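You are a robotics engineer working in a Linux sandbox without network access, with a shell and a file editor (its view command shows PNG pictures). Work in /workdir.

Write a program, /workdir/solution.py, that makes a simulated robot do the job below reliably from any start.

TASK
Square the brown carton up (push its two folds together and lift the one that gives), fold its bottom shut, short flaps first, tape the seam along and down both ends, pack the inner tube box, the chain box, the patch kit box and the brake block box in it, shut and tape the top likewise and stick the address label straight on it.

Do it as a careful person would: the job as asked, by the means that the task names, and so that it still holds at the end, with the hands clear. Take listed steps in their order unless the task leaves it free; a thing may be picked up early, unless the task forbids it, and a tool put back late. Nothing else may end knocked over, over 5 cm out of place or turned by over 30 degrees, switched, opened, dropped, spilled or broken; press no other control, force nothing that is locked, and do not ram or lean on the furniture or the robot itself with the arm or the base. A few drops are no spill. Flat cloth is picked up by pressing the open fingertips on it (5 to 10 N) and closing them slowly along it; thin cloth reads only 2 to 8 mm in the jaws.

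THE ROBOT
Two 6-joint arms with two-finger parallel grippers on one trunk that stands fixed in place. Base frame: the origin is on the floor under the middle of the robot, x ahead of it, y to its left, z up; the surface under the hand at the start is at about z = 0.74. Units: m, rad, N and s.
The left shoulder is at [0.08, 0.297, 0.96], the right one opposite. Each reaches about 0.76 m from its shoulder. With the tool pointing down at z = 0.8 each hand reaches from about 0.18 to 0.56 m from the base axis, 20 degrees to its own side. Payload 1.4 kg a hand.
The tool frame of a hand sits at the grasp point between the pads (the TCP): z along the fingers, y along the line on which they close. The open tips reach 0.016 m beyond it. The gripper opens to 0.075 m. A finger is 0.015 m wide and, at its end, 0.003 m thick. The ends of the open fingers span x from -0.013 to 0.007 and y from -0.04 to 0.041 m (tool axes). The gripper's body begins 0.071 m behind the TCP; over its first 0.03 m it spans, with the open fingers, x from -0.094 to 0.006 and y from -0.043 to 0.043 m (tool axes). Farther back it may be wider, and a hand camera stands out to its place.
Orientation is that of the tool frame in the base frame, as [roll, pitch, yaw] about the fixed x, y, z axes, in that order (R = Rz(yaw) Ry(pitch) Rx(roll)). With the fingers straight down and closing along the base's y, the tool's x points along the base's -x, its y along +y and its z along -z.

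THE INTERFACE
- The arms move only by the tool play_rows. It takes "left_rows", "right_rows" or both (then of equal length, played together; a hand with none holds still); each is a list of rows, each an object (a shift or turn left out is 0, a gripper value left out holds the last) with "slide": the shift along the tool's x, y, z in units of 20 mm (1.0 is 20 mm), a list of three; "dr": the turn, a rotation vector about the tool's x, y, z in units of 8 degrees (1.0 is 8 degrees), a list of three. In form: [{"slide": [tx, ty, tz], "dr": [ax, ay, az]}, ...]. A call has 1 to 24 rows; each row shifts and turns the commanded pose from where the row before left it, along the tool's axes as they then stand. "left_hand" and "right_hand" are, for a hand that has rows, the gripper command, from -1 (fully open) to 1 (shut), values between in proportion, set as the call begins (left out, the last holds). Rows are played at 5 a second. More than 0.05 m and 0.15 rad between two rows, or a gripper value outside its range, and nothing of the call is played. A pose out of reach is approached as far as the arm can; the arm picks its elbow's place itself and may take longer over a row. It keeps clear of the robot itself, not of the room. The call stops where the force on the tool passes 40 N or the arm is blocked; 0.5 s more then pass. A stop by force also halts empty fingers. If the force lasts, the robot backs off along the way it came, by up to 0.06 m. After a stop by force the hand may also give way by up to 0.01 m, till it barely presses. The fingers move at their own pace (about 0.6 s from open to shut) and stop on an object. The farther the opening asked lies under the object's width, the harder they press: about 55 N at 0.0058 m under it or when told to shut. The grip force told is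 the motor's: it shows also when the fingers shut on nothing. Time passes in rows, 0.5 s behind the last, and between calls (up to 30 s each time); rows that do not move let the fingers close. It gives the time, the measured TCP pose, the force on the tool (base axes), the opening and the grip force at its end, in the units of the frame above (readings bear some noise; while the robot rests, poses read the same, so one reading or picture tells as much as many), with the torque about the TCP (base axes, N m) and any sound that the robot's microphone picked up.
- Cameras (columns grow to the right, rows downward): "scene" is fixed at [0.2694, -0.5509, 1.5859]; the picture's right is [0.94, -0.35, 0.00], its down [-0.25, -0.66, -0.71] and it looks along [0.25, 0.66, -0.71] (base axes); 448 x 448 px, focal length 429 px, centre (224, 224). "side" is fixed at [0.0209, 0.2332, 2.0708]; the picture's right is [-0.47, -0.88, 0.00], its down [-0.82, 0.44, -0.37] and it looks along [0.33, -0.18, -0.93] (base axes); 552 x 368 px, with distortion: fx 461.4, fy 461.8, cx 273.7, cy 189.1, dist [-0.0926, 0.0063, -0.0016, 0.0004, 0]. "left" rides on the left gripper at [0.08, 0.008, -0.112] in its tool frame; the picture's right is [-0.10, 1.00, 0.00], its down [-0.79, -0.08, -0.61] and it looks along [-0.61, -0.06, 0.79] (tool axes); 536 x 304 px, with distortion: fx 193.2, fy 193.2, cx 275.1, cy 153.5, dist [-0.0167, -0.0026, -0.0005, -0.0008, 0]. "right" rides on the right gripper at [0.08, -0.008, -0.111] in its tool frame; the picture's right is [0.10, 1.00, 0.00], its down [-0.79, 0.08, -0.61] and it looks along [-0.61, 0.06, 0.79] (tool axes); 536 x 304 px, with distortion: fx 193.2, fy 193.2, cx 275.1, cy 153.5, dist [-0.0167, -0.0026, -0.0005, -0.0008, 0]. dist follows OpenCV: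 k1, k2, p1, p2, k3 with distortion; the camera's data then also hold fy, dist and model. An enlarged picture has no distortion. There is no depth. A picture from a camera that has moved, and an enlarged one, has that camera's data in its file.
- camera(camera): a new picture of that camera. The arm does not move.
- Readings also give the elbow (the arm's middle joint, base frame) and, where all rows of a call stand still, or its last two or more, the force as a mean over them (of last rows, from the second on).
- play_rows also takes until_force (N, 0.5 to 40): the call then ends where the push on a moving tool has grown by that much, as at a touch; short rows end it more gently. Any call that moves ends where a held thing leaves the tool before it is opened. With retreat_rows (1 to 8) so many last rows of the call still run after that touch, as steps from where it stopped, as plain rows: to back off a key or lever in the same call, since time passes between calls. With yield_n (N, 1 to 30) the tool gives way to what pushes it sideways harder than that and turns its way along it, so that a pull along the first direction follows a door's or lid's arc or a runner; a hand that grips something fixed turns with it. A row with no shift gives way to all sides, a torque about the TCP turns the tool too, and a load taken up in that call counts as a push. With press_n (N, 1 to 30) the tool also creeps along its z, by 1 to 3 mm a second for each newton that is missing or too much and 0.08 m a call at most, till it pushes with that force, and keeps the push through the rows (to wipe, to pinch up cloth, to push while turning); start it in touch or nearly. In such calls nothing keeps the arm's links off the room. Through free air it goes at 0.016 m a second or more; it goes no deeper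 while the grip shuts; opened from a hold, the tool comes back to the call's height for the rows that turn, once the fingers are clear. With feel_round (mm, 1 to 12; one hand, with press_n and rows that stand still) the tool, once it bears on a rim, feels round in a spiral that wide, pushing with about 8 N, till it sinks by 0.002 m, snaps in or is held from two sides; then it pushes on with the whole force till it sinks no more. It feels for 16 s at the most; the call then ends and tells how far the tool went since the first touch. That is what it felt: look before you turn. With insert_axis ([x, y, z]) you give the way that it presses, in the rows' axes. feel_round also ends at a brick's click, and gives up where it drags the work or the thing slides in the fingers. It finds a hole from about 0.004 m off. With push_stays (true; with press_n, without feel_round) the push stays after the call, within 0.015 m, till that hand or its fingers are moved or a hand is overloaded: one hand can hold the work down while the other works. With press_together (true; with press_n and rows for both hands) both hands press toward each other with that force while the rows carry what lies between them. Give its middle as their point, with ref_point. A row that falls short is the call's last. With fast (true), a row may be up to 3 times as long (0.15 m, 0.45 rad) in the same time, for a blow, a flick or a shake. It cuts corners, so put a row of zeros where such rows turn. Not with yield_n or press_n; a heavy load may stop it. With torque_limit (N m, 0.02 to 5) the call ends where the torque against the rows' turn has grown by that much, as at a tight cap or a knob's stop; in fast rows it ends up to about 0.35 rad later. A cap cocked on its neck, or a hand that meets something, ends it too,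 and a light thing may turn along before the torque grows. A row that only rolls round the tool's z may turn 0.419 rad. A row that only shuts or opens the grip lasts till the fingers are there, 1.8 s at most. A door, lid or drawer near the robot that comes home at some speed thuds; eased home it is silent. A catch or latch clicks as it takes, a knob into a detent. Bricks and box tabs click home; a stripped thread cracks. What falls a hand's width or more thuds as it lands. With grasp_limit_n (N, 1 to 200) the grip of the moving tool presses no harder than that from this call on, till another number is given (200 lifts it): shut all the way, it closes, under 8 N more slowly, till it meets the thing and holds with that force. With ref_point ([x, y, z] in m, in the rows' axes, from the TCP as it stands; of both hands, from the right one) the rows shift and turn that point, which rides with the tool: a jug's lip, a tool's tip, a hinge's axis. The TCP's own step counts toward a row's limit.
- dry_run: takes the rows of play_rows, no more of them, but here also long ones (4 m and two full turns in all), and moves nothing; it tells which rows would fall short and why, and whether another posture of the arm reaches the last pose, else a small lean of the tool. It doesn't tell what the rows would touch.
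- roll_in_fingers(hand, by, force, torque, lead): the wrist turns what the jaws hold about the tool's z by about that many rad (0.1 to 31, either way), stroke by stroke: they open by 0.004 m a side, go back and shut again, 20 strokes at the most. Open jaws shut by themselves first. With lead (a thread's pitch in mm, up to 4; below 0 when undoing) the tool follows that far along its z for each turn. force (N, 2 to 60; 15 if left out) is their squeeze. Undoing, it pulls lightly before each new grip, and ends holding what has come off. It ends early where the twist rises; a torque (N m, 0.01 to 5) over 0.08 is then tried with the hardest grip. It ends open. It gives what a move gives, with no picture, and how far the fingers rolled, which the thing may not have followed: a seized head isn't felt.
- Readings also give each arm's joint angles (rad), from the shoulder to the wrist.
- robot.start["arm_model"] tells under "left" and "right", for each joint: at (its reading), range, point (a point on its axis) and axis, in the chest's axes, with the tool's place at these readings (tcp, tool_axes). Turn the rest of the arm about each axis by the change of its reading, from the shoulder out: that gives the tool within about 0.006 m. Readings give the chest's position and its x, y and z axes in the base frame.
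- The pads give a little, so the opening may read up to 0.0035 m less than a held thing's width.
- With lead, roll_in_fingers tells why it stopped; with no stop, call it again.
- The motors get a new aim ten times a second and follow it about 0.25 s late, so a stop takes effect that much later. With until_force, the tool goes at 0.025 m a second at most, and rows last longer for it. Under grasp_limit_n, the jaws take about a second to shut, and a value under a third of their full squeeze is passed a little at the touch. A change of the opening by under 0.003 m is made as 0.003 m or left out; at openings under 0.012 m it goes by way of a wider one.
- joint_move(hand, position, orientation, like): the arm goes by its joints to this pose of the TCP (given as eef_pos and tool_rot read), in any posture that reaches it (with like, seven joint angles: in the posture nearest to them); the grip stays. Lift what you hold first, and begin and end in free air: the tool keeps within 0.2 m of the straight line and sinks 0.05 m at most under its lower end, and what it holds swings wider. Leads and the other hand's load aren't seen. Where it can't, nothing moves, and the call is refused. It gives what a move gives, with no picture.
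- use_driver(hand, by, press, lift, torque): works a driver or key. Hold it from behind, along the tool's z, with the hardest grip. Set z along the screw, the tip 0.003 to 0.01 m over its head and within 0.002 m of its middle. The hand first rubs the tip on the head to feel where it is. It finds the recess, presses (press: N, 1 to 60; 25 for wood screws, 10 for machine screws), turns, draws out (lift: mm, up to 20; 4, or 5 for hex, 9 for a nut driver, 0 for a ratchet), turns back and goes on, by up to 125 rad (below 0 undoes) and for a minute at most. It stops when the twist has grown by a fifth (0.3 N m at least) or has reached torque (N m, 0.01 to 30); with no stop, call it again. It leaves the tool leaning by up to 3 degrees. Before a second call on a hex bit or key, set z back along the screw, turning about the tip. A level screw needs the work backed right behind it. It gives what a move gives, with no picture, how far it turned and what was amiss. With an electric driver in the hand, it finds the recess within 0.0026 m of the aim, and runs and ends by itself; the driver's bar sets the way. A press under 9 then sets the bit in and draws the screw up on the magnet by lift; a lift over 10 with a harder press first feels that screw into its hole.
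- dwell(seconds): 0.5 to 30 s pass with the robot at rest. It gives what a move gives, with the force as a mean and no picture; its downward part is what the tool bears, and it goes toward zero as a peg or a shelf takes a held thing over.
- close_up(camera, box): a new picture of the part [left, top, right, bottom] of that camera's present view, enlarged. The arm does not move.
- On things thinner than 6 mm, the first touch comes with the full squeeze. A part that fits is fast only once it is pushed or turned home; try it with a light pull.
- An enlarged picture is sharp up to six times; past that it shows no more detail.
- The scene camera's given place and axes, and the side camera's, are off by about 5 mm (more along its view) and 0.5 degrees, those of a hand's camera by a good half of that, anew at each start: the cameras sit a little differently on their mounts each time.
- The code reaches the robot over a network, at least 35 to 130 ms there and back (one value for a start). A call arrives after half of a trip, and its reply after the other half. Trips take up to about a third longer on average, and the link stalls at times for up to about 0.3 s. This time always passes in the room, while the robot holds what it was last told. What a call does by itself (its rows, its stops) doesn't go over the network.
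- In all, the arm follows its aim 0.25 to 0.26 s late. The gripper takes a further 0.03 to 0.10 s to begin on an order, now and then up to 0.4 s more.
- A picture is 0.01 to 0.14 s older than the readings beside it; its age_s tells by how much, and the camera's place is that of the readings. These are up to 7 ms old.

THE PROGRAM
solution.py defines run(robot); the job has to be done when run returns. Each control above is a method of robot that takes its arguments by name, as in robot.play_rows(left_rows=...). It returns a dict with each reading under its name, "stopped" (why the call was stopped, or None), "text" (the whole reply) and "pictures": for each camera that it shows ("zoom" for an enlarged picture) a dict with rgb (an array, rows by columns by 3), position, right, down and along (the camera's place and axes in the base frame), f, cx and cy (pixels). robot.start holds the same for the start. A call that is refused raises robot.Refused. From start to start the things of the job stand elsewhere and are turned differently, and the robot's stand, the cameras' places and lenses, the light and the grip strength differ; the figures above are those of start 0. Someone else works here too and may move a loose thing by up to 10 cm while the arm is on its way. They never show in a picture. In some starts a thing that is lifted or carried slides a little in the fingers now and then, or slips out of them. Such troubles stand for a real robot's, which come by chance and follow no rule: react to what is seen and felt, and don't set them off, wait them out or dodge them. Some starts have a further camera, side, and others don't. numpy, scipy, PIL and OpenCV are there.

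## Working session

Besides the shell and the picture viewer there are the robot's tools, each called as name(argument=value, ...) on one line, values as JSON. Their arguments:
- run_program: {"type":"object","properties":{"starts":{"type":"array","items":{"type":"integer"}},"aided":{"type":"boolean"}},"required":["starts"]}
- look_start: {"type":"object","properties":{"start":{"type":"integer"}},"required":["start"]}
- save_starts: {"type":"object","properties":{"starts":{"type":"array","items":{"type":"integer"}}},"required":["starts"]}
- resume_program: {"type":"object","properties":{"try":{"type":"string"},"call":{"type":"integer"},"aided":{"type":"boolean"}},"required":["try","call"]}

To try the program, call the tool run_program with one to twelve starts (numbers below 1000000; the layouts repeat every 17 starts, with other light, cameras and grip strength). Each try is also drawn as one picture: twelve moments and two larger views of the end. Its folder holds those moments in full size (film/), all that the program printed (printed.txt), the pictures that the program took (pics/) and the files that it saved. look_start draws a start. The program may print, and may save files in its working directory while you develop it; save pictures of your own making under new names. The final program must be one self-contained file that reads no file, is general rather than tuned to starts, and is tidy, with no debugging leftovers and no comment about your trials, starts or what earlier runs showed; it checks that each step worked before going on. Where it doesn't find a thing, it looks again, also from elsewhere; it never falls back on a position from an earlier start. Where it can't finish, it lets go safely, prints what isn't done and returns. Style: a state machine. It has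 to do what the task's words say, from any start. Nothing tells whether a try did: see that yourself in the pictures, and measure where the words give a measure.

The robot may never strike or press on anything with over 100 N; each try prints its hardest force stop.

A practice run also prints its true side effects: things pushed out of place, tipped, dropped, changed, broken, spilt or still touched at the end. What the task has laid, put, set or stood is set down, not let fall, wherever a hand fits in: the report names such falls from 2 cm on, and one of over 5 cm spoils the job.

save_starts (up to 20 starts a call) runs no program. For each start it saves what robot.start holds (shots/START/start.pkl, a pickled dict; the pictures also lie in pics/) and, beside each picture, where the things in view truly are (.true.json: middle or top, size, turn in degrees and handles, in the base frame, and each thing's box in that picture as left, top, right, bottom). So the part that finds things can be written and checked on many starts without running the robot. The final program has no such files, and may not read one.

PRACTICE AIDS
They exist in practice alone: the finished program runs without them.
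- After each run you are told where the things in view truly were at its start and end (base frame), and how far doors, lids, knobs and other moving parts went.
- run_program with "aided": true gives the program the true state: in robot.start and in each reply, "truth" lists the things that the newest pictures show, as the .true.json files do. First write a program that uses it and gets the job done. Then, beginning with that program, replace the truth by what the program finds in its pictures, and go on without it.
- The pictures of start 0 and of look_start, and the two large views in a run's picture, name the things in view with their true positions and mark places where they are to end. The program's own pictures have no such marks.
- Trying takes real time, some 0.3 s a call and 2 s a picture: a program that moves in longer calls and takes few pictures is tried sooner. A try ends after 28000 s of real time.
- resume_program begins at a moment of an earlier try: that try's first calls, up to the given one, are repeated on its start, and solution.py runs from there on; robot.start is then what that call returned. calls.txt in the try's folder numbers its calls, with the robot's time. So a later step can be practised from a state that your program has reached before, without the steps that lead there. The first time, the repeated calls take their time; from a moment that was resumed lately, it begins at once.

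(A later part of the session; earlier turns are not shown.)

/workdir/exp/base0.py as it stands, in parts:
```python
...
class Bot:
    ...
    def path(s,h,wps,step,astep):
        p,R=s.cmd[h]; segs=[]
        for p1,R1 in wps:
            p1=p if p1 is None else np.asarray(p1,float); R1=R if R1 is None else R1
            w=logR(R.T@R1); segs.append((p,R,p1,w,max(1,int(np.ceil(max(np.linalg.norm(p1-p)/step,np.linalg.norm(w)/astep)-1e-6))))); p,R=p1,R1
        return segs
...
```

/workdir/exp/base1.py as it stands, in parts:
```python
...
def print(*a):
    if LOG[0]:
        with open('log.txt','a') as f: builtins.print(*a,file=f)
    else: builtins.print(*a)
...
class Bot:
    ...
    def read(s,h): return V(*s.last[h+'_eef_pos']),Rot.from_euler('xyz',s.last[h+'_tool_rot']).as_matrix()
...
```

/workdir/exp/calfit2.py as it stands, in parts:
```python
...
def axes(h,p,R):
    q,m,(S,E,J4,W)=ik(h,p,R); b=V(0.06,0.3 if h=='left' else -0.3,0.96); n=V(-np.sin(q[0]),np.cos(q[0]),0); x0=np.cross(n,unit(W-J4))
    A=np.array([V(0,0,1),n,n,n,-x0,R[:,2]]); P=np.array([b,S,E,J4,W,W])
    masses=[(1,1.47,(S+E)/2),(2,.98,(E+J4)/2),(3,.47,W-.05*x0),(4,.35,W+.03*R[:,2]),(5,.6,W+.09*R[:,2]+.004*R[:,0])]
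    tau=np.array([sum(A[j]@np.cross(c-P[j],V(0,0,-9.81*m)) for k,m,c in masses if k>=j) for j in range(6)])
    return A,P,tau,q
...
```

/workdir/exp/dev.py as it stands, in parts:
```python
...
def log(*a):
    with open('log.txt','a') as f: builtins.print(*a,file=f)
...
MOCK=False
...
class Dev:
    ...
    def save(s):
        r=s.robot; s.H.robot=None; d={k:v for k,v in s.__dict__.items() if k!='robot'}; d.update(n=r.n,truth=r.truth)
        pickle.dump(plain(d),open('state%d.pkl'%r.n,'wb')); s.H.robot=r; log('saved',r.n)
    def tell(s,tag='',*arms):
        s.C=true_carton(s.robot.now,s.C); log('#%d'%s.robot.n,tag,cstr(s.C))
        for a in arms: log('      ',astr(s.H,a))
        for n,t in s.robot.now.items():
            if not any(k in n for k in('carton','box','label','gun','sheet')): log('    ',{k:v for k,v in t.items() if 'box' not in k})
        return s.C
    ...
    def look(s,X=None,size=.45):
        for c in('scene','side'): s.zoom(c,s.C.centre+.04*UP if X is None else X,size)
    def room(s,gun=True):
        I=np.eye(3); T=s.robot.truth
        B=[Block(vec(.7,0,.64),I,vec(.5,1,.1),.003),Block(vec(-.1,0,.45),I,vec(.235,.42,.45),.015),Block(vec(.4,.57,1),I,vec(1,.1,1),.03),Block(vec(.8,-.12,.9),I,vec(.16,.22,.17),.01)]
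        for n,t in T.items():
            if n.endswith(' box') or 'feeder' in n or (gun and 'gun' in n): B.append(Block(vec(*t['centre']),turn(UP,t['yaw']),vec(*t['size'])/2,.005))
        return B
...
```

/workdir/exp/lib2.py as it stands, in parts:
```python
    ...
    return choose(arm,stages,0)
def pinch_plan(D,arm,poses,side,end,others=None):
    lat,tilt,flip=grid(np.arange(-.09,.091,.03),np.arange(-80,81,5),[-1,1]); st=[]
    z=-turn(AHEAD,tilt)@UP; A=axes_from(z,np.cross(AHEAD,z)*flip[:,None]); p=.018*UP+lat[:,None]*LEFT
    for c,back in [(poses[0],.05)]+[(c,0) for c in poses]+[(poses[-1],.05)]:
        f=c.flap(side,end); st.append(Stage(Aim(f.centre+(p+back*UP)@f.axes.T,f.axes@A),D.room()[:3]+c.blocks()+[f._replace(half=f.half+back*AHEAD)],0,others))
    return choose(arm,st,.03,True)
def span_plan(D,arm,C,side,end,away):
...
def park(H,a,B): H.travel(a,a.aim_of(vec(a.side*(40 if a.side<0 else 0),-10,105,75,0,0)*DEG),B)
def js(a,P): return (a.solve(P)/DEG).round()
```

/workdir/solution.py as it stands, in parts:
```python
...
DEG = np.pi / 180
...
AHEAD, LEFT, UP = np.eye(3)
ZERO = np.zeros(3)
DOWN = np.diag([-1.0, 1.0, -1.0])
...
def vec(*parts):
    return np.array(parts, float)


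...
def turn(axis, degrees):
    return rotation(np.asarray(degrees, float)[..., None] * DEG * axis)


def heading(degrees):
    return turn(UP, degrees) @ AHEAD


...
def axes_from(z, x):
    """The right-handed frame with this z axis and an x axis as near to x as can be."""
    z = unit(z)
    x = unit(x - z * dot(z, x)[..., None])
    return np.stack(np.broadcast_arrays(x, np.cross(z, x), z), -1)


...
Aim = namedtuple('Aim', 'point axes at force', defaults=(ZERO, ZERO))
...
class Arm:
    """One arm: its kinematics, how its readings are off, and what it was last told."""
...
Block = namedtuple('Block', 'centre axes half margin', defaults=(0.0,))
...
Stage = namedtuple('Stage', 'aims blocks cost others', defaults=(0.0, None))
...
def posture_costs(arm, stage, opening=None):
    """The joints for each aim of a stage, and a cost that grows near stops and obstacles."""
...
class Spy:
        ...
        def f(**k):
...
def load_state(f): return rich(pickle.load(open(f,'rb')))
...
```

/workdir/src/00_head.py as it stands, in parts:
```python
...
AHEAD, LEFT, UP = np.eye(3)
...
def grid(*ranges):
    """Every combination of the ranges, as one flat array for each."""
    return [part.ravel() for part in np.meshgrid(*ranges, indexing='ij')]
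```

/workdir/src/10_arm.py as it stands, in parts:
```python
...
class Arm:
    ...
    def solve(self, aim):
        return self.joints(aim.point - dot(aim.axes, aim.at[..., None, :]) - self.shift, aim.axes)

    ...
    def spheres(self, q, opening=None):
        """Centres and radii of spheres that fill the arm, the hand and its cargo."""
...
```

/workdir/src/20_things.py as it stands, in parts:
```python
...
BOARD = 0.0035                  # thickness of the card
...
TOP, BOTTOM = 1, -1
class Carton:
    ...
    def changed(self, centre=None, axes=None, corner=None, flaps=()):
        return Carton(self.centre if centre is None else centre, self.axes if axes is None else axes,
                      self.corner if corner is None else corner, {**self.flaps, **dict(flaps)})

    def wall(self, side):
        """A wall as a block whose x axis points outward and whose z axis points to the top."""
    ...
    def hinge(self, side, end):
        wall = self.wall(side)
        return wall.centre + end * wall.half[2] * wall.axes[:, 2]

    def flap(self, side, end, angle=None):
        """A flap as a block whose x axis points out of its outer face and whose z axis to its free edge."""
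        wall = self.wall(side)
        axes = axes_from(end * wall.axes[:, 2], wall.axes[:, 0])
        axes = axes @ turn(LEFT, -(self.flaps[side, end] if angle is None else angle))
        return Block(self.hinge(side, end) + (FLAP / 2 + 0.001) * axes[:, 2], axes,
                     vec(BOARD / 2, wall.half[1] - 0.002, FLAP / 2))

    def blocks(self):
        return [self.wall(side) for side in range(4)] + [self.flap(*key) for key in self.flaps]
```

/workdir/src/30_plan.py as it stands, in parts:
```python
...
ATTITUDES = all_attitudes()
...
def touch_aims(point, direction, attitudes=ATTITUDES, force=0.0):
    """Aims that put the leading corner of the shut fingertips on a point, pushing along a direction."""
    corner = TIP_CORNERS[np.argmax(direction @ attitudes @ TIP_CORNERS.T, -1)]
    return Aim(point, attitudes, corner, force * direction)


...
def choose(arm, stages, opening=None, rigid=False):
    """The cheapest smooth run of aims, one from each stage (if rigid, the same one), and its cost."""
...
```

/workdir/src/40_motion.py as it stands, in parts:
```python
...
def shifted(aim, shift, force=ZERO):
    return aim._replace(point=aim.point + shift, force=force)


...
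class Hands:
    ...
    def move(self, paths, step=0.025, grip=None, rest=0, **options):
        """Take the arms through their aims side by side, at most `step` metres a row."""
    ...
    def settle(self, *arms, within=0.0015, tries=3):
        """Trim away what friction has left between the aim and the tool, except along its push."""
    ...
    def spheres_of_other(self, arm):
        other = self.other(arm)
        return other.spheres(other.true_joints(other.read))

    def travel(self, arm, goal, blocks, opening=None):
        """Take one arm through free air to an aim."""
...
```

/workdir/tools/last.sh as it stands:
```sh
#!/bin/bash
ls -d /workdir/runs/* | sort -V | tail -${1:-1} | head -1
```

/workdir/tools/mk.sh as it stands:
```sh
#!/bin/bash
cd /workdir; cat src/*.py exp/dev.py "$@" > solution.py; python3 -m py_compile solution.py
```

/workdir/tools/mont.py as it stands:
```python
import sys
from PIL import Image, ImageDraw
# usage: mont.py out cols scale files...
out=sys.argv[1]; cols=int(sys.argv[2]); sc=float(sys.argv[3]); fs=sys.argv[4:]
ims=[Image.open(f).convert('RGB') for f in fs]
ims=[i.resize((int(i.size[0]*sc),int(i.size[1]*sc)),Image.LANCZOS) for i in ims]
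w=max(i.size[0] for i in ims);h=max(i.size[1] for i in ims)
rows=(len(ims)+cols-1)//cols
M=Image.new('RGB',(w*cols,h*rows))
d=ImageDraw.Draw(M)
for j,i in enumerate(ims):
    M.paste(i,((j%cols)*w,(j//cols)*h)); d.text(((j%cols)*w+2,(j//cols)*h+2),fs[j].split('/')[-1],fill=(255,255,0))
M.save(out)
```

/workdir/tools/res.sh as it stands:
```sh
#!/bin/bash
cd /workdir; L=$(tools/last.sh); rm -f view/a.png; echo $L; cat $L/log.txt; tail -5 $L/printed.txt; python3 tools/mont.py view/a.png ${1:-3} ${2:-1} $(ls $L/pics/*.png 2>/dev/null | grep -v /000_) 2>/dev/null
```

View /workdir/view/a.png

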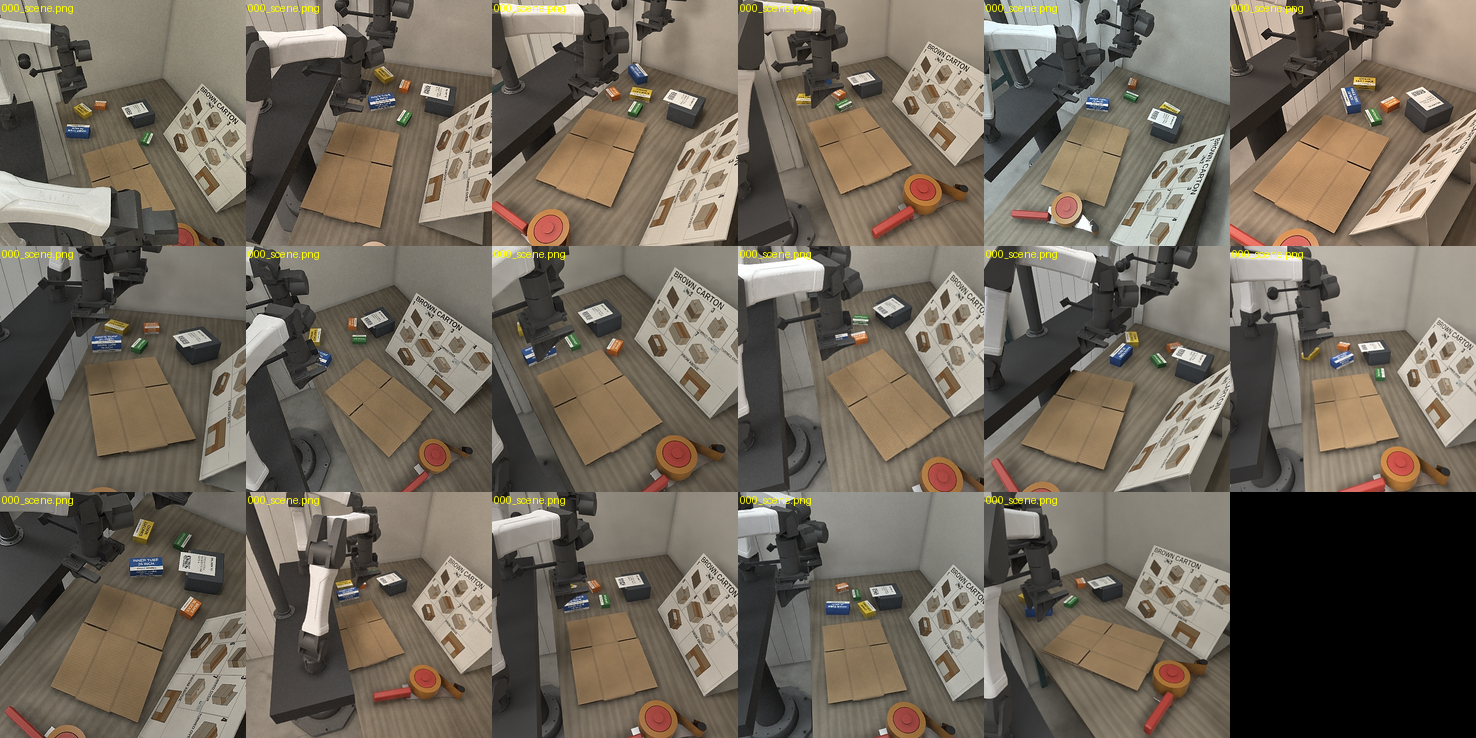

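```bash
cd /workdir && python3 exp/lay.py | cut -c1-95; grep -n "gunframe\|ROLLER" exp/lib1.py | head; sed -n '/def run/,$p' exp/e9.py | head -20
```

```text
0 [0.45, 0.01, 0.742] -90.0 label [0.625, 0.24, 0.815] -90.0 True [ 0.27 -0.55  1.59] [0.31 0.2
1 [0.352, -0.032, 0.742] -91.0 label [0.599, 0.275, 0.815] -95.0 True [ 0.49 -0.53  1.54] [0.32
2 [0.331, 0.069, 0.742] -80.0 label [0.513, 0.328, 0.815] -89.0 True [ 0.71 -0.47  1.46] [0.29 
3 [0.45, -0.09, 0.742] -90.0 label [0.625, 0.14, 0.815] -90.0 True [ 0.2  -0.75  1.4 ] [0.35 0.
4 [0.39, -0.052, 0.742] -80.0 label [0.612, 0.159, 0.815] -88.0 True [ 0.69 -0.5   1.57] [0.33 
5 [0.415, -0.051, 0.742] -88.0 label [0.585, 0.239, 0.815] -120.0 True [ 0.76 -0.57  1.44] [0.3
6 [0.401, -0.016, 0.742] -68.0 label [0.603, 0.174, 0.815] -59.0 True [ 0.52 -0.68  1.37] [0.33
7 None None label [0.704, 0.212, 0.815] -88.0 True [ 0.3  -0.49  1.6 ] [0.29 0.18 0.99] [ 0.27 
8 [0.4, -0.04, 0.742] -90.0 label [0.575, 0.19, 0.815] -90.0 True [ 0.17 -0.62  1.51] [0.35 0.1
9 [0.471, -0.118, 0.742] -71.0 label [0.632, 0.19, 0.815] -67.0 True [ 0.31 -0.65  1.51] [0.31 
10 [0.288, -0.08, 0.742] -76.0 label [0.521, 0.244, 0.815] -90.0 True [ 0.69 -0.61  1.42] [0.32
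11 [0.45, -0.09, 0.742] -90.0 label [0.625, 0.14, 0.815] -90.0 True [ 0.32 -0.79  1.38] [0.3  0
12 [0.414, -0.019, 0.742] -79.0 label [0.507, 0.254, 0.815] -69.0 True [ 0.62 -0.37  1.6 ] [0.3
13 [0.251, -0.009, 0.742] -85.0 label [0.489, 0.179, 0.815] -77.0 True [ 0.13 -0.74  1.47] [0.3
14 [0.4, -0.04, 0.742] -90.0 label [0.575, 0.19, 0.815] -90.0 True [ 0.29 -0.67  1.49] [0.29 0.
15 None None label [0.675, 0.14, 0.815] -90.0 True [ 0.4  -0.75  1.44] [0.31 0.14 0.96] [ 0.26 
16 [0.449, -0.021, 0.742] -65.0 label [0.687, 0.215, 0.815] -97.0 True [ 0.09 -0.65  1.36] [0.2
50:ROLLER=V(.1415,-.0495,0)
51:def gunframe(u,al):
55:    return V(*roller)+G@(gp-ROLLER),G@gR,(V(*F),gR.T@(ROLLER-gp))
59:    print('#%d'%b.n,tag,'roller',(o+G@ROLLER).round(3),'z',G[:,2].round(2),'dq',(b.dq('right')/D).round(1),'F',np.round(b.last['right_force']).astype(int),'slip',[np.round(G.T@(V(*x)-o-G@m)*1e3).astype(int) for x,m in((t[0]['centre'],V(0,0,0)),(t[0]['handles'][0],V(-.093,-.017,0)))] if t else None)
def run(robot):
    b=Bot(robot,'/workdir/runs/025_start14/state20.pkl')
    u=-unit([1,.1,0]); P=V(.44,-.13,.7646); G=gunframe(u,65)
    b.go(right=gunw(b,P+.02*UP,G))
    for s,F in((0,8),(.02,12),(.04,16),(.06,20)):
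        b.go(right=gunw(b,P+s*u,G,(0,0,-F)),step=.01,hold=5); gunshow(b,F)
        b.go(right=gunw(b,P+(s+.02)*u,G,(0,0,-F)),step=.005); gunshow(b)
    b.go(right=gunw(b,P+.13*u+.05*UP,G),step=.01); gunshow(b); b.carton()
    b.zoom('scene',P+.08*u,.25); b.zoom('side',P+.08*u,.25); b.save()
```

View /workdir/view/a.png

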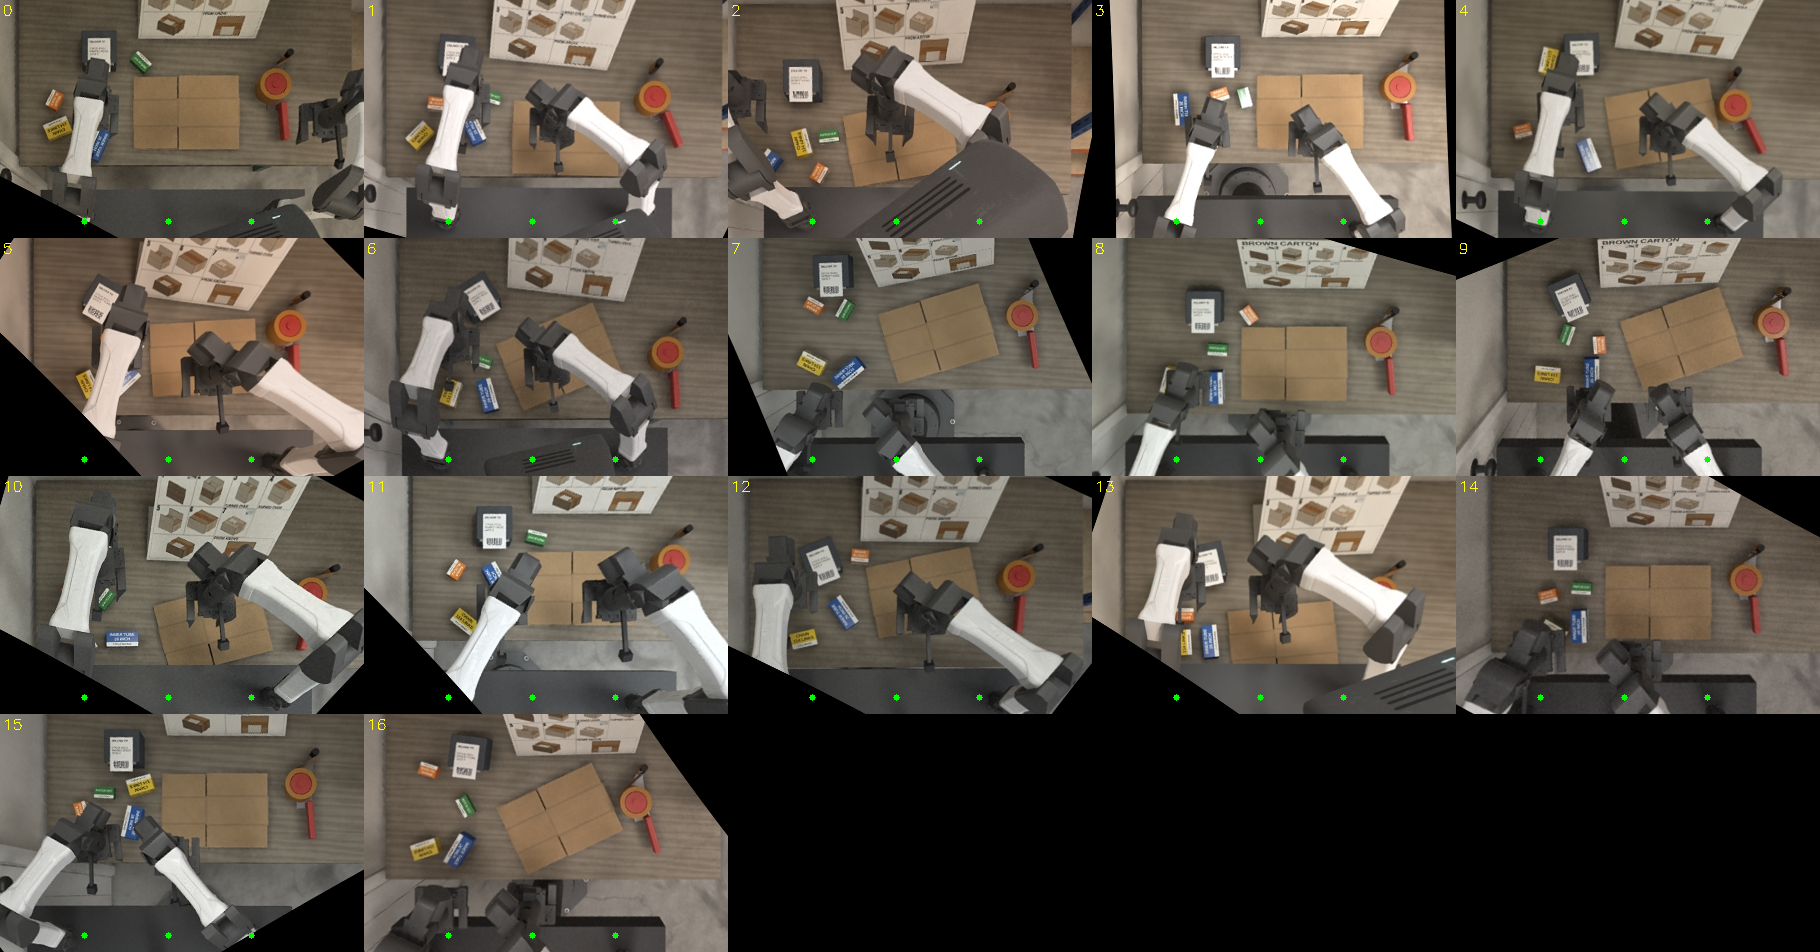

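```bash
cd /workdir && cat >> exp/lib2.py <<'E'
ROLLER=vec(.1415,-.0495,0)
GUN_SPHERES=np.array([[.037+.028*np.cos(a),.01+.028*np.sin(a),0,.027] for a in np.arange(6)*np.pi/3]+[[x,-.017,0,.02] for x in(-.135,-.1)]+[[.11,-.03,0,.024]])
def gun_axes(e,al):
    al=np.asarray(al,float)[...,None]*DEG; return axes_from(np.cross(UP,e),-e*np.cos(al)-UP*np.sin(al))
def grasp_of(tilt,flip=False):
    return vec(-.082+.001*tilt if not flip else -.06,-.017,-.002),turn(LEFT,-tilt)@DOWN@turn(UP,180*flip)
def gun_aim(g,p,e,al,F=ZERO): return Aim(p,gun_axes(e,al)@g[1],(ROLLER-g[0])@g[1],F)
def hold_gun(R,g):
    R.cargo=np.c_[(GUN_SPHERES[:,:3]-g[0])@g[1],GUN_SPHERES[:,3]]; R.weight=(2.2,(vec(.03,0,0)-g[0])@g[1]); R.opening=.02
E
cat > /tmp/m.py <<'E'
import sys; sys.path.insert(0,'/workdir')
from solution import *
R=Arm('right'); I=np.eye(3)
B=[Block(vec(.7,0,.64),I,vec(.5,1,.1),.003),Block(vec(-.1,0,.45),I,vec(.235,.42,.45),.015)]
def cost(c,u,top,g):
    e=heading(u); hold_gun(R,g); t=vec(c[0],c[1],top); st=[]
    bl=B+[Block(t-.1*UP,turn(UP,u),vec(.113,.083,.1))]
    for s,h,al in[(-.126,-.05,(70,75,80)),(-.126,0,(65,70,75)),(-.1,.012,range(30,76,5)),(0,.012,range(20,76,5)),(.1,.012,range(10,66,5)),(.126,-.04,range(0,41,5)),(.14,-.05,(55,60))]:
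        st.append(Stage(gun_aim(g,t+s*e+h*UP,e,list(al)),bl))
    return max(posture_costs(R,s)[1].min() for s in st)
us=range(90,271,15); print('             ',*['%5d'%u for u in us])
for flip,tilts in((0,(0,20,40)),(1,(-20,0,20))):
  for tilt in tilts:
    for c in((.33,-.1),(.39,-.08),(.44,-.13)):
        print(flip,'%3d'%tilt,'%.2f %.2f'%c,*['%5s'%('/'.join('%d'%round(min(9,x*4)) if x<50 else '-' for x in[cost(c,u,top,grasp_of(tilt,flip)) for top in(.925,.848)])) for u in us])
E
tools/mk.sh exp/lib2.py exp/e26.py; python3 /tmp/m.py
```

```text
                 90   105   120   135   150   165   180   195   210   225   240   255   270
0   0 0.33 -0.10   -/-   -/-   -/-   -/-   -/-   -/-   -/-   -/-   -/-   -/-   -/-   -/-   -/-
0   0 0.39 -0.08   -/-   -/-   -/-   -/-   -/-   -/-   -/-   -/-   -/-   -/-   -/-   -/-   -/-
0   0 0.44 -0.13   -/-   -/-   -/-   -/-   -/-   -/-   -/-   -/-   -/-   -/-   -/-   -/-   -/-
0  20 0.33 -0.10   -/-   -/-   -/-   -/-   -/-   -/-   -/-   -/-   -/-   -/-   -/-   -/-   -/-
0  20 0.39 -0.08   -/-   -/-   -/-   -/-   -/-   -/-   -/-   -/4   -/-   -/-   -/-   -/-   -/-
0  20 0.44 -0.13   -/-   -/-   -/-   -/-   -/-   -/-   6/-   -/-   -/-   -/-   -/-   -/-   -/-
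0  40 0.33 -0.10   -/-   -/-   -/-   -/-   -/-   -/-   -/-   -/-   -/-   -/-   -/-   -/-   -/-
0  40 0.39 -0.08   -/-   -/-   -/-   -/-   -/-   -/-   -/-   -/6   -/-   -/-   -/-   -/-   -/-
0  40 0.44 -0.13   -/-   -/-   -/-   -/-   -/-   -/-   -/-   -/-   -/-   -/-   -/-   -/-   -/-
1 -20 0.33 -0.10   -/-   -/-   -/-   -/-   -/-   -/-   -/-   -/-   -/-   -/-   -/-   -/-   -/-
1 -20 0.39 -0.08   5/-   5/-   -/-   -/-   -/-   -/-   -/-   -/-   -/-   -/-   -/-   -/-   -/-
1 -20 0.44 -0.13   5/-   6/-   -/-   -/-   -/-   -/-   -/-   -/-   -/-   -/-   -/-   -/-   -/-
1   0 0.33 -0.10   2/6   2/-   2/-   2/-   2/-   5/-   -/-   -/-   -/-   -/-   -/-   -/-   -/-
1   0 0.39 -0.08   2/3   2/3   2/2   2/-   2/-   5/-   8/-   -/-   -/-   -/-   -/-   -/-   -/-
1   0 0.44 -0.13   2/2   2/2   2/2   2/5   2/8   6/-   -/-   -/-   -/-   -/-   -/-   -/-   -/-
1  20 0.33 -0.10   -/-   4/4   2/4   2/3   2/-   2/-   4/-   -/-   -/-   -/-   -/-   -/-   -/-
1  20 0.39 -0.08   -/-   3/2   2/3   2/3   2/3   2/5   2/-   -/-   -/-   -/-   -/-   -/-   -/-
1  20 0.44 -0.13   -/5   2/2   2/2   2/2   2/2   2/-   -/-   -/-   -/-   -/-   -/-   -/-   -/-
```

```bash
cd /workdir
cat >> exp/lib2.py <<'E'
def seam_plan(D,arm,C,side,end,along,others=None,op=.06):
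    u=C.wall(side).axes[:,0]; d=C.axes[:,0]*np.sign(C.axes[1,0]); r=.08175-op/2
    lean,side_lean,flip=grid(np.arange(-50,51,5),[-5,0,5],[-1,1]); z=turn(d,side_lean)@turn(u,lean)@-UP; A=axes_from(z,np.cross(u,z)*flip[:,None]); st=[]
    for a,up in((-12,.045),(-12,0),(0,0),(15,0),(30,0),(45,0),(58,0),(75,0),(90,0)):
        p=C.hinge(side,end)+r*(UP*np.cos(a*DEG)-u*np.sin(a*DEG))-op/2*u+(BOARD/2+up)*UP+along*d
        B=D.room()[:3]+C.blocks()[:4]+[C.flap(side,end,max(a,0))._replace(margin=-.008)]+[C.flap(4-side,end,max(a+25,65))._replace(margin=-.008)]
        st.append(Stage(Aim(p,A,touch_aims(p,-UP,A).at*vec(1,0,1),-C.flap(side,end,a).axes[:,0]*np.clip(a,0,90)/10),B,.1*np.abs(side_lean),others if a<60 else None))
    return choose(arm,st,op,True)
E
cat > exp/e27.py <<'E'
def run(robot):
    D=Dev(robot,'/workdir/runs/062_start14/state114.pkl'); H=D.H; L,R=H.arms
    C=D.tell('start'); side=1; K=L.aim
    poses=[C.changed(flaps={(side,BOTTOM):a}) for a in(0,15,30,45,55,67)]
    P,c=pinch_plan(D,R,poses,side,BOTTOM,L.spheres(L.solve(K))); log(c,js(R,P[1]),js(R,P[-2]),P[1].point,P[1].axes[:,2])
    S,c=seam_plan(D,L,poses[-1],3,BOTTOM,.05,R.spheres(R.solve(P[-2]),.03)); log(c,js(L,S[0]),js(L,S[-1]),S[0].axes[:,2],S[0].axes[:,0])
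    H.travel(R,P[0],D.room()[:3]+C.blocks(),.03); H.settle(R)
    H.move({R:P[1]},step=.012); H.move({},grip={R:0},rest=3); H.move({R:P[2:-2]},step=.008); D.tell('bent',R)
    H.move({L:shifted(K,.1*UP-.01*AHEAD)}); H.move({R:P[-2]},step=.008); C=D.tell('left out',R); D.save()
    if MOCK: C=poses[-1]
    H.travel(L,S[0],D.room()[:3]+C.blocks(),.06); H.settle(L); H.move({L:S[1:3]},step=.01)
    for s in S[3:7]: H.move({L:s},step=.008); D.tell('near',L)
    D.look()
    H.move({},grip={R:.014},rest=2); D.tell('open'); H.move({R:shifted(P[-2],-.07*LEFT)},step=.01); D.tell('right out')
    H.move({L:S[7:]},step=.008); D.tell('shut',L)
    for F in(12,16): H.move({L:S[-1]._replace(force=-F*UP)},step=.008); D.tell('F',L)
    park(H,R,D.room()[:3]+D.C.blocks()); D.tell(); D.look(); D.save()
E
tools/mk.sh exp/lib2.py exp/e27.py && python3 tools/mock.py runs/062_start14/state114.pkl | cut -c1-250 | grep -v '^#\|^   '
```

```text
57.63981801082642 [ 1. 36. 78. 66. 50. 90.] [  1.  17. 144. -47.  50.  90.] [ 0.479 -0.137  0.981] [-0.018  0.766 -0.643]
0.43419428799373766 [-46.  18.  71.  72. -17.  40.] [-40.  27.  80.  56. -19.  46.] [ 0.01  -0.423 -0.906] [-0.021  0.906 -0.423]
mock ok: 24 calls 145 rows ~46 s, cpu 0.4
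```

```bash
cd /workdir && cat > /tmp/m.py <<'E'
import sys; sys.path.insert(0,'/workdir')
from solution import *
d=load_state('/workdir/runs/062_start14/state114.pkl'); H=d['H']; L,R=H.arms; C0=d['C']; I=np.eye(3)
B=[Block(vec(.7,0,.64),I,vec(.5,1,.1),.003),Block(vec(-.1,0,.45),I,vec(.235,.42,.45),.015)]
lat,tilt,flip=grid([-.1,-.085,.085,.1],np.arange(-100,101,5),[-1,1])
z=-turn(AHEAD,tilt)@UP; A=axes_from(z,np.cross(AHEAD,z)*flip[:,None]); p=.022*UP+lat[:,None]*LEFT
for yaw in(0,20,40):
  for c in((.33,-.1),(.39,-.08),(.44,-.13)):
    o=[]
    for zz in(.871,.7945):
      for side in(1,3):
        C=C0.changed(vec(*c,zz),turn(UP,yaw)@C0.axes); cost=0; best=None
        for a in range(0,91,5):
            cc=C.changed(flaps={(side,BOTTOM):a,(0,BOTTOM):90,(2,BOTTOM):90}); f=cc.flap(side,BOTTOM)
            cost=np.maximum(cost,posture_costs(R,Stage(Aim(f.centre+p@f.axes.T,f.axes@A),B+cc.blocks()),.012)[1])
            if cost.min()<50: k=cost.argmin(); best='%d@%d/%d'%(a,tilt[k],flip[k])
        o.append('%12s'%best)
    print(yaw,c,*o)
E
python3 /tmp/m.py
```

```text
0 (0.33, -0.1)      75@50/1     40@-35/1      75@60/1    60@-75/-1
0 (0.39, -0.08)      75@50/1     30@-35/1      75@60/1    50@-75/-1
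0 (0.44, -0.13)      50@40/1     20@-35/1      75@45/1     30@-35/1
20 (0.33, -0.1)     50@30/-1    30@-40/-1      75@45/1     35@-35/1
20 (0.39, -0.08)      50@40/1    25@-40/-1      60@25/1    30@-40/-1
20 (0.44, -0.13)         None    15@-40/-1      50@40/1    25@-40/-1
40 (0.33, -0.1)    50@-40/-1      20@40/1      55@0/-1      35@30/1
40 (0.39, -0.08)    50@-40/-1      20@40/1      55@0/-1      30@40/1
40 (0.44, -0.13)    50@-40/-1      25@40/1    60@-25/-1      30@40/1
```

```bash
cd /workdir && python3 - <<'E'
s=open('exp/lib2.py').read()
s=s.replace("def pinch_plan(D,arm,poses,side,end,others=None):","def pinch_plan(D,arm,poses,side,end,others=None,leave=.05):").replace("(poses[-1],.05)]:\n        f=c.flap","(poses[-1],leave)]:\n        f=c.flap").replace("np.arange(-.09,.091,.03),np.arange(-80,81,5)","np.linspace(-.096,.096,7),np.arange(-80,81,5)").replace("choose(arm,st,.03,True)","choose(arm,st,.014,True)")
open('exp/lib2.py','w').write(s)
E
sed -i 's/L.spheres(L.solve(K)));/L.spheres(L.solve(K)),0);/' exp/e27.py
tools/mk.sh exp/lib2.py exp/e27.py && python3 tools/mock.py runs/062_start14/state114.pkl | cut -c1-250 | grep -v '^#\|^   '
```

```text
0.9189240872367894 [ 0. 37. 77. 67. 50. 89.] [  0.  17. 144. -47.  51.  89.] [ 0.479 -0.143  0.981] [-0.018  0.766 -0.643]
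0.43419428799373766 [-46.  18.  71.  72. -17.  40.] [-40.  27.  80.  56. -19.  46.] [ 0.01  -0.423 -0.906] [-0.021  0.906 -0.423]
mock ok: 24 calls 145 rows ~46 s, cpu 0.4
```

resume_program(try="062_start14", call=114, aided=true)

```text
start 14: the program ran to its end; ended at 257 s after 23 calls; force stops 0; side effects: spares carton left is still touched; spares carton front bottom is still touched; picture: runs/064_start14/film.png
truly, at the start (base frame, m): brown carton middle [0.4, -0.04, 0.742], turned -90.0 degrees; inner tube box middle [0.32, 0.155, 0.761], turned 2.0 degrees; brown carton inside top [0.355, -0.04, 0.823], turned -90.0 degrees; chain box middle [0.298, 0.248, 0.755], turned 59.0 degrees; patch kit box middle [0.45, 0.15, 0.752], turned -93.0 degrees; brake block box middle [0.423, 0.265, 0.755], turned -76.0 degrees; address label middle [0.575, 0.19, 0.815], turned -90.0 degrees; brown carton left bottom flap middle [0.313, -0.01, 0.748], turned to 0.0 degrees (shut 90.0, open 0.0); brown carton front bottom flap middle [0.309, -0.04, 0.742], turned to 0.0 degrees (shut 90.0, open 0.0); brown carton back bottom flap middle [0.309, -0.2, 0.751], turned to 0.0 degrees (shut 90.0, open 0.0); brown carton left wall middle [0.4, -0.01, 0.748], turned to 2.0 degrees (shut 90.0, open 0.0); brown carton right bottom flap middle [0.312, -0.23, 0.745], turned to -0.0 degrees (shut 90.0, open 0.0); brown carton back wall middle [0.4, -0.2, 0.751], turned to 178.0 degrees (shut 90.0, open 0.0); brown carton right wall middle [0.4, -0.23, 0.745], turned to 2.0 degrees (shut 90.0, open 0.0); brown carton left top flap middle [0.487, -0.01, 0.748], turned to 0.0 degrees (shut 90.0, open 0.0); brown carton front top flap middle [0.491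, -0.04, 0.742], turned to 0.0 degrees (shut 90.0, open 0.0)
truly, at the end (base frame, m): brown carton middle [0.343, -0.085, 0.871], turned -109.0 degrees; inner tube box middle [0.32, 0.155, 0.761], turned 2.0 degrees; brown carton inside top [0.42, -0.112, 0.916], turned -109.0 degrees; chain box middle [0.298, 0.248, 0.755], turned 59.0 degrees; patch kit box middle [0.45, 0.15, 0.752], turned -93.0 degrees; brake block box middle [0.423, 0.265, 0.755], turned -76.0 degrees; address label middle [0.575, 0.19, 0.815], turned -90.0 degrees; brown carton left bottom flap middle [0.441, -0.047, 0.924], turned to 82.6 degrees (shut 90.0, open 0.0); brown carton left wall middle [0.457, -0.01, 0.872], turned to 87.6 degrees (shut 90.0, open 0.0); brown carton front bottom flap middle [0.343, -0.085, 0.963], turned to -0.2 degrees (shut 90.0, open 0.0); brown carton left top flap middle [0.457, -0.01, 0.784], turned to 0.0 degrees (shut 90.0, open 0.0); brown carton back bottom flap middle [0.473, -0.137, 0.956], turned to 35.9 degrees (shut 90.0, open 0.0); brown carton front top flap middle [0.344, -0.086, 0.78], turned to 1.0 degrees (shut 90.0, open 0.0); brown carton right bottom flap middle [0.397, -0.183, 0.92], turned to 88.5 degrees (shut 90.0, open 0.0); brown carton back wall middle [0.496, -0.145, 0.872], turned to 92.4 degrees (shut 90.0, open 0.0); brown carton back top flap middle [0.495, -0.145, 0.781], turned to 1.2 degrees (shut 90.0, open 0.0)
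truly, parts that move: brown carton left bottom flap turns from 90 (shut) to 0 (open) degrees: 0 at the start, 0 to 103.5 on the way, 82.6 at the end; brown carton front bottom flap turns from 90 (shut) to 0 (open) degrees: 0 at the start, -1.5 to 9.8 on the way, -0.2 at the end; brown carton back bottom flap turns from 90 (shut) to 0 (open) degrees: 0 at the start, -1.5 to 65.8 on the way, 35.9 at the end; brown carton left wall turns from 90 (shut) to 0 (open) degrees: 2 at the start, 2 to 90.4 on the way, 87.6 at the end; brown carton right bottom flap turns from 90 (shut) to 0 (open) degrees: -0 at the start, -0 to 103.6 on the way, 88.5 at the end; brown carton back wall turns from 90 (shut) to 0 (open) degrees: 178 at the start, 89.6 to 178 on the way, 92.4 at the end; brown carton right wall turns from 90 (shut) to 0 (open) degrees: 2 at the start, 2 to 90.4 on the way, 87.6 at the end; brown carton left top flap turns from 90 (shut) to 0 (open) degrees: 0 at the start, 0 to 0 on the way, 0 at the end
```

```bash
cd /workdir && tools/res.sh 4 0.7 | cut -c1-200
```

```text
/workdir/runs/064_start14
#114 start [ 0.395 -0.045  0.871] yaw 91/-0 z [ 0. -0. -1.] th 88 B0=103 B2=104 T3=3
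0.9185234880588664 [ 0. 37. 77. 67. 50. 89.] [  0.  16. 144. -46.  51.  89.] [ 0.479 -0.143  0.981] [-0.017  0.766 -0.643]
0.43241065400931855 [-46.  18.  71.  72. -17.  40.] [-40.  27.  80.  56. -19.  46.] [ 0.01  -0.423 -0.906] [-0.021  0.906 -0.423]
#119 bent [ 0.393 -0.046  0.871] yaw 91/-0 z [-0. -0. -1.] th 88 B0=104 B1=53 B2=104 T3=3
       r [ 0.429 -0.144  0.955] err [-2  0  0] dq [-0.1  0.5  0.3 -2.4  0.5  0.1] F [ 0.4 -0.4  1.5] w 0.0028
#121 left out [ 0.394 -0.046  0.872] yaw 92/0 z [ 0.  0. -1.] th 88 B0=87 B1=65 B2=89
       r [ 0.424 -0.144  0.945] err [-1  0  0] dq [ 0.   0.2  0.5 -2.   0.1 -0. ] F [0.3 0.1 0.9] w 0.0028
saved 121
#124 near [ 0.404 -0.049  0.872] yaw 89/0 z [ 0.  0. -1.] th 88 B0=87 B1=65 B2=89 B3=4
       l [0.359 0.008 0.973] err [ 4  0 -1] dq [ 0.   0.1 -0.1 -2.   1.3  1.1] F [ 2.  -0.2 -0.8] w 0.0602
#125 near [ 0.41  -0.051  0.871] yaw 88/-0 z [-0. -0. -1.] th 88 B0=87 B1=66 B2=89 B3=8
       l [0.369 0.008 0.968] err [ 2  0 -1] dq [ 0.3  0.3 -0.2 -3.2  2.2  1.6] F [ 3.5 -0.1 -1.9] w 0.0605
#126 near [ 0.415 -0.052  0.871] yaw 87/-0 z [ 0. -0. -1.] th 88 B0=87 B1=66 B2=89 T3=-2 B3=10
       l [0.376 0.01  0.958] err [-2  2 -3] dq [ 0.2  0.6 -0.5 -4.   3.6  1.8] F [ 4.6  0.1 -3. ] w 0.0605
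#127 near [ 0.417 -0.053  0.871] yaw 86/-0 z [-0. -0. -1.] th 88 B0=87 B1=66 B2=89 T3=-3 B3=9
       l [0.376 0.012 0.944] err [-10   4  -7] dq [ 0.5  0.6 -0.3 -4.5  3.5  2.1] F [ 5.   0.2 -3. ] w 0.0605
#130 open [ 0.429 -0.053  0.871] yaw 74/-0 z [-0. -0. -1.] th 90 B0=88 B1=58 B2=87 B3=3
#131 right out [ 0.421 -0.106  0.879] yaw 71/4 z [ 0.02  0.07 -1.  ] th 90 B0=88 B1=53 B2=87
#132 shut [ 0.418 -0.11   0.871] yaw 70/-0 z [-0. -0. -1.] th 90 B0=88 B1=51 B2=87
       l [0.39  0.017 0.914] err [-4  9 -9] dq [-0.2  0.7  0.5  0.2 -0.4 -1.1] F [-0.5 -1.2 -6.2] w 0.0598
#133 F [ 0.418 -0.11   0.871] yaw 70/-0 z [-0. -0. -1.] th 90 B0=88 B1=51 B2=87
       l [0.389 0.019 0.913] err [ -5  11 -10] dq [-0.1  1.1  0.6  2.6  1.2 -1.1] F [-0.7  0.6 -8.8] w 0.0598
#134 F [ 0.418 -0.11   0.871] yaw 70/-0 z [-0. -0. -1.] th 90 B0=88 B1=51 B2=87
       l [0.388 0.02  0.911] err [ -6  12 -13] dq [-0.1  1.8  0.2  4.   1.5 -1.1] F [ -1.    1.  -11.4] w 0.0598
#135  [ 0.42  -0.115  0.872] yaw 71/-0 z [ 0. -0. -1.] th 88 B0=83 B1=36 B2=88
saved 137
```

```bash
cd /workdir
cat >> exp/lib2.py <<'E'
def across(C):
    u=C.axes[:,1]; d=C.axes[:,0]; lean,side_lean,flip=grid(np.arange(-50,51,5),[-5,0,5],[-1,1]); z=turn(d,side_lean)@turn(u,lean)@-UP
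    return axes_from(z,np.cross(u,z)*flip[:,None]),.1*np.abs(side_lean)
def arc(C,side,end,a,r,along=0):
    f=C.flap(side,end,a); return C.hinge(side,end)+f.axes@vec(BOARD/2,0,r)+along*C.axes[:,0]
E
cat > exp/e28.py <<'E'
def run(robot):
    D=Dev(robot,'/workdir/runs/064_start14/state121.pkl'); H=D.H; L,R=H.arms
    C=D.tell('start'); A,k=across(C); st=[]; B=D.room()[:3]
    for a,up,F in((65,.07,0),(65,.01,0),(65,0,3),(78,0,6),(90,0,14)):
        c=C.changed(flaps={(1,BOTTOM):a})
        st.append(Stage(touch_aims(arc(C,1,BOTTOM,a,.062,.06)+up*UP,-UP,A,F),B+c.blocks()[:4]+[c.flap(3,BOTTOM,b) for b in(0,30,60)],k,H.spheres_of_other(L) if a<70 else None))
    S,c=choose(L,st,0,True); log(c,js(L,S[-1]),S[-1].axes[:,2],S[-1].axes[:,0])
    H.travel(L,S[0],B+C.blocks(),0); H.settle(L); H.move({L:S[1:3]},step=.01); D.tell('on',L)
    H.move({},grip={R:.014},rest=2); D.tell('open'); H.move({R:shifted(R.aim,-.07*LEFT)},step=.01); D.tell('right out')
    H.move({L:S[3:]},step=.006); C=D.tell('far shut',L); st=[]
    if MOCK: C=C.changed(flaps={(1,BOTTOM):90})
    for a in(-20,0,10,20,30,45,60,75,90):
        c=C.changed(flaps={(3,BOTTOM):max(a,0)}); n=c.flap(3,BOTTOM).axes[:,0]; att=ATTITUDES[-ATTITUDES[:,:,2]@n>.35]
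        st.append(Stage(touch_aims(arc(C,3,BOTTOM,a,.064,-.02),-n,att,np.clip(a,0,20)/4),B+c.blocks()[:4]+[c.flap(3,BOTTOM)._replace(margin=-.01)],0,H.spheres_of_other(R)))
    P,c=choose(R,st,0); log(c,js(R,P[0]),js(R,P[-1]))
    H.travel(R,P[0],B+C.blocks(),0); H.settle(R); D.save()
    for p in P[1:]: H.move({R:p},step=.008); D.tell('near',R)
    D.look(); aim=S[-1]._replace(force=-7*UP); H.move({L:aim})
    for op in(.02,.04): H.move({L:shifted(aim,-op/2*AHEAD,aim.force)},grip={L:op},rest=1); D.tell('op',L)
    H.move({L:L.aim._replace(force=-14*UP)}); H.move({R:shifted(P[-1],.04*UP-.04*LEFT)})
    park(H,R,B+D.C.blocks()); D.tell('',L); D.look(); D.save()
E
tools/mk.sh exp/lib2.py exp/e28.py && python3 tools/mock.py runs/064_start14/state121.pkl | cut -c1-250 | grep -v '^#\|^   '
```

```text
0.008584731654053499 [-34.  25.  85.  48. -28.  49.] [ 0.016 -0.573 -0.819] [-0.023  0.819 -0.574]
0.1674891857538767 [ 56. -20. 128.  28.  -9. -31.] [ 41.  -3. 127.  10.   1. -41.]
mock ok: 28 calls 160 rows ~52 s, cpu 0.6
```

resume_program(try="064_start14", call=121, aided=true)

```text
start 14: the program ran to its end; ended at 283 s after 32 calls; force stops 0; side effects: spares carton left bottom is still touched; spares carton back bottom is still touched; picture: runs/065_start14/film.png
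truly, at the start (base frame, m): brown carton middle [0.4, -0.04, 0.742], turned -90.0 degrees; inner tube box middle [0.32, 0.155, 0.761], turned 2.0 degrees; brown carton inside top [0.355, -0.04, 0.823], turned -90.0 degrees; chain box middle [0.298, 0.248, 0.755], turned 59.0 degrees; patch kit box middle [0.45, 0.15, 0.752], turned -93.0 degrees; brake block box middle [0.423, 0.265, 0.755], turned -76.0 degrees; address label middle [0.575, 0.19, 0.815], turned -90.0 degrees; brown carton left bottom flap middle [0.313, -0.01, 0.748], turned to 0.0 degrees (shut 90.0, open 0.0); brown carton front bottom flap middle [0.309, -0.04, 0.742], turned to 0.0 degrees (shut 90.0, open 0.0); brown carton back bottom flap middle [0.309, -0.2, 0.751], turned to 0.0 degrees (shut 90.0, open 0.0); brown carton left wall middle [0.4, -0.01, 0.748], turned to 2.0 degrees (shut 90.0, open 0.0); brown carton right bottom flap middle [0.312, -0.23, 0.745], turned to -0.0 degrees (shut 90.0, open 0.0); brown carton back wall middle [0.4, -0.2, 0.751], turned to 178.0 degrees (shut 90.0, open 0.0); brown carton right wall middle [0.4, -0.23, 0.745], turned to 2.0 degrees (shut 90.0, open 0.0); brown carton left top flap middle [0.487, -0.01, 0.748], turned to 0.0 degrees (shut 90.0, open 0.0); brown carton front top flap middle [0.491, -0.04, 0.742], turned to 0.0 degrees (shut 90.0, open 0.0)
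truly, at the end (base frame, m): brown carton middle [0.352, -0.062, 0.871], turned -73.0 degrees; inner tube box middle [0.32, 0.155, 0.761], turned 2.0 degrees; brown carton inside top [0.43, -0.038, 0.916], turned -73.0 degrees; chain box middle [0.298, 0.248, 0.755], turned 59.0 degrees; patch kit box middle [0.45, 0.15, 0.752], turned -93.0 degrees; brake block box middle [0.423, 0.265, 0.755], turned -76.0 degrees; address label middle [0.575, 0.19, 0.815], turned -90.0 degrees; brown carton left bottom flap middle [0.408, 0.026, 0.917], turned to 92.0 degrees (shut 90.0, open 0.0); brown carton back bottom flap middle [0.471, -0.032, 0.922], turned to 90.3 degrees (shut 90.0, open 0.0); brown carton left wall middle [0.398, 0.066, 0.871], turned to 87.6 degrees (shut 90.0, open 0.0); brown carton front bottom flap middle [0.353, -0.062, 0.963], turned to 1.4 degrees (shut 90.0, open 0.0); brown carton back wall middle [0.51, -0.02, 0.871], turned to 92.4 degrees (shut 90.0, open 0.0); brown carton right bottom flap middle [0.454, -0.109, 0.918], turned to 90.0 degrees (shut 90.0, open 0.0); brown carton left top flap middle [0.398, 0.065, 0.784], turned to 0.5 degrees (shut 90.0, open 0.0); brown carton right wall middle [0.465, -0.148, 0.871], turned to 87.6 degrees (shut 90.0, open 0.0); brown carton back top flap middle [0.506, -0.021, 0.78], turned to 6.6 degrees (shut 90.0, open 0.0)
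truly, parts that move: brown carton left bottom flap turns from 90 (shut) to 0 (open) degrees: 0 at the start, 0 to 103.5 on the way, 92 at the end; brown carton front bottom flap turns from 90 (shut) to 0 (open) degrees: 0 at the start, -1.5 to 11.6 on the way, 1.4 at the end; brown carton back bottom flap turns from 90 (shut) to 0 (open) degrees: 0 at the start, -1.5 to 90.3 on the way, 90.3 at the end; brown carton left wall turns from 90 (shut) to 0 (open) degrees: 2 at the start, 2 to 87.6 on the way, 87.6 at the end; brown carton right bottom flap turns from 90 (shut) to 0 (open) degrees: -0 at the start, -0 to 103.6 on the way, 90 at the end; brown carton back wall turns from 90 (shut) to 0 (open) degrees: 178 at the start, 92.2 to 178 on the way, 92.4 at the end; brown carton right wall turns from 90 (shut) to 0 (open) degrees: 2 at the start, 2 to 87.8 on the way, 87.6 at the end; brown carton left top flap turns from 90 (shut) to 0 (open) degrees: 0 at the start, 0 to 0.5 on the way, 0.5 at the end
```

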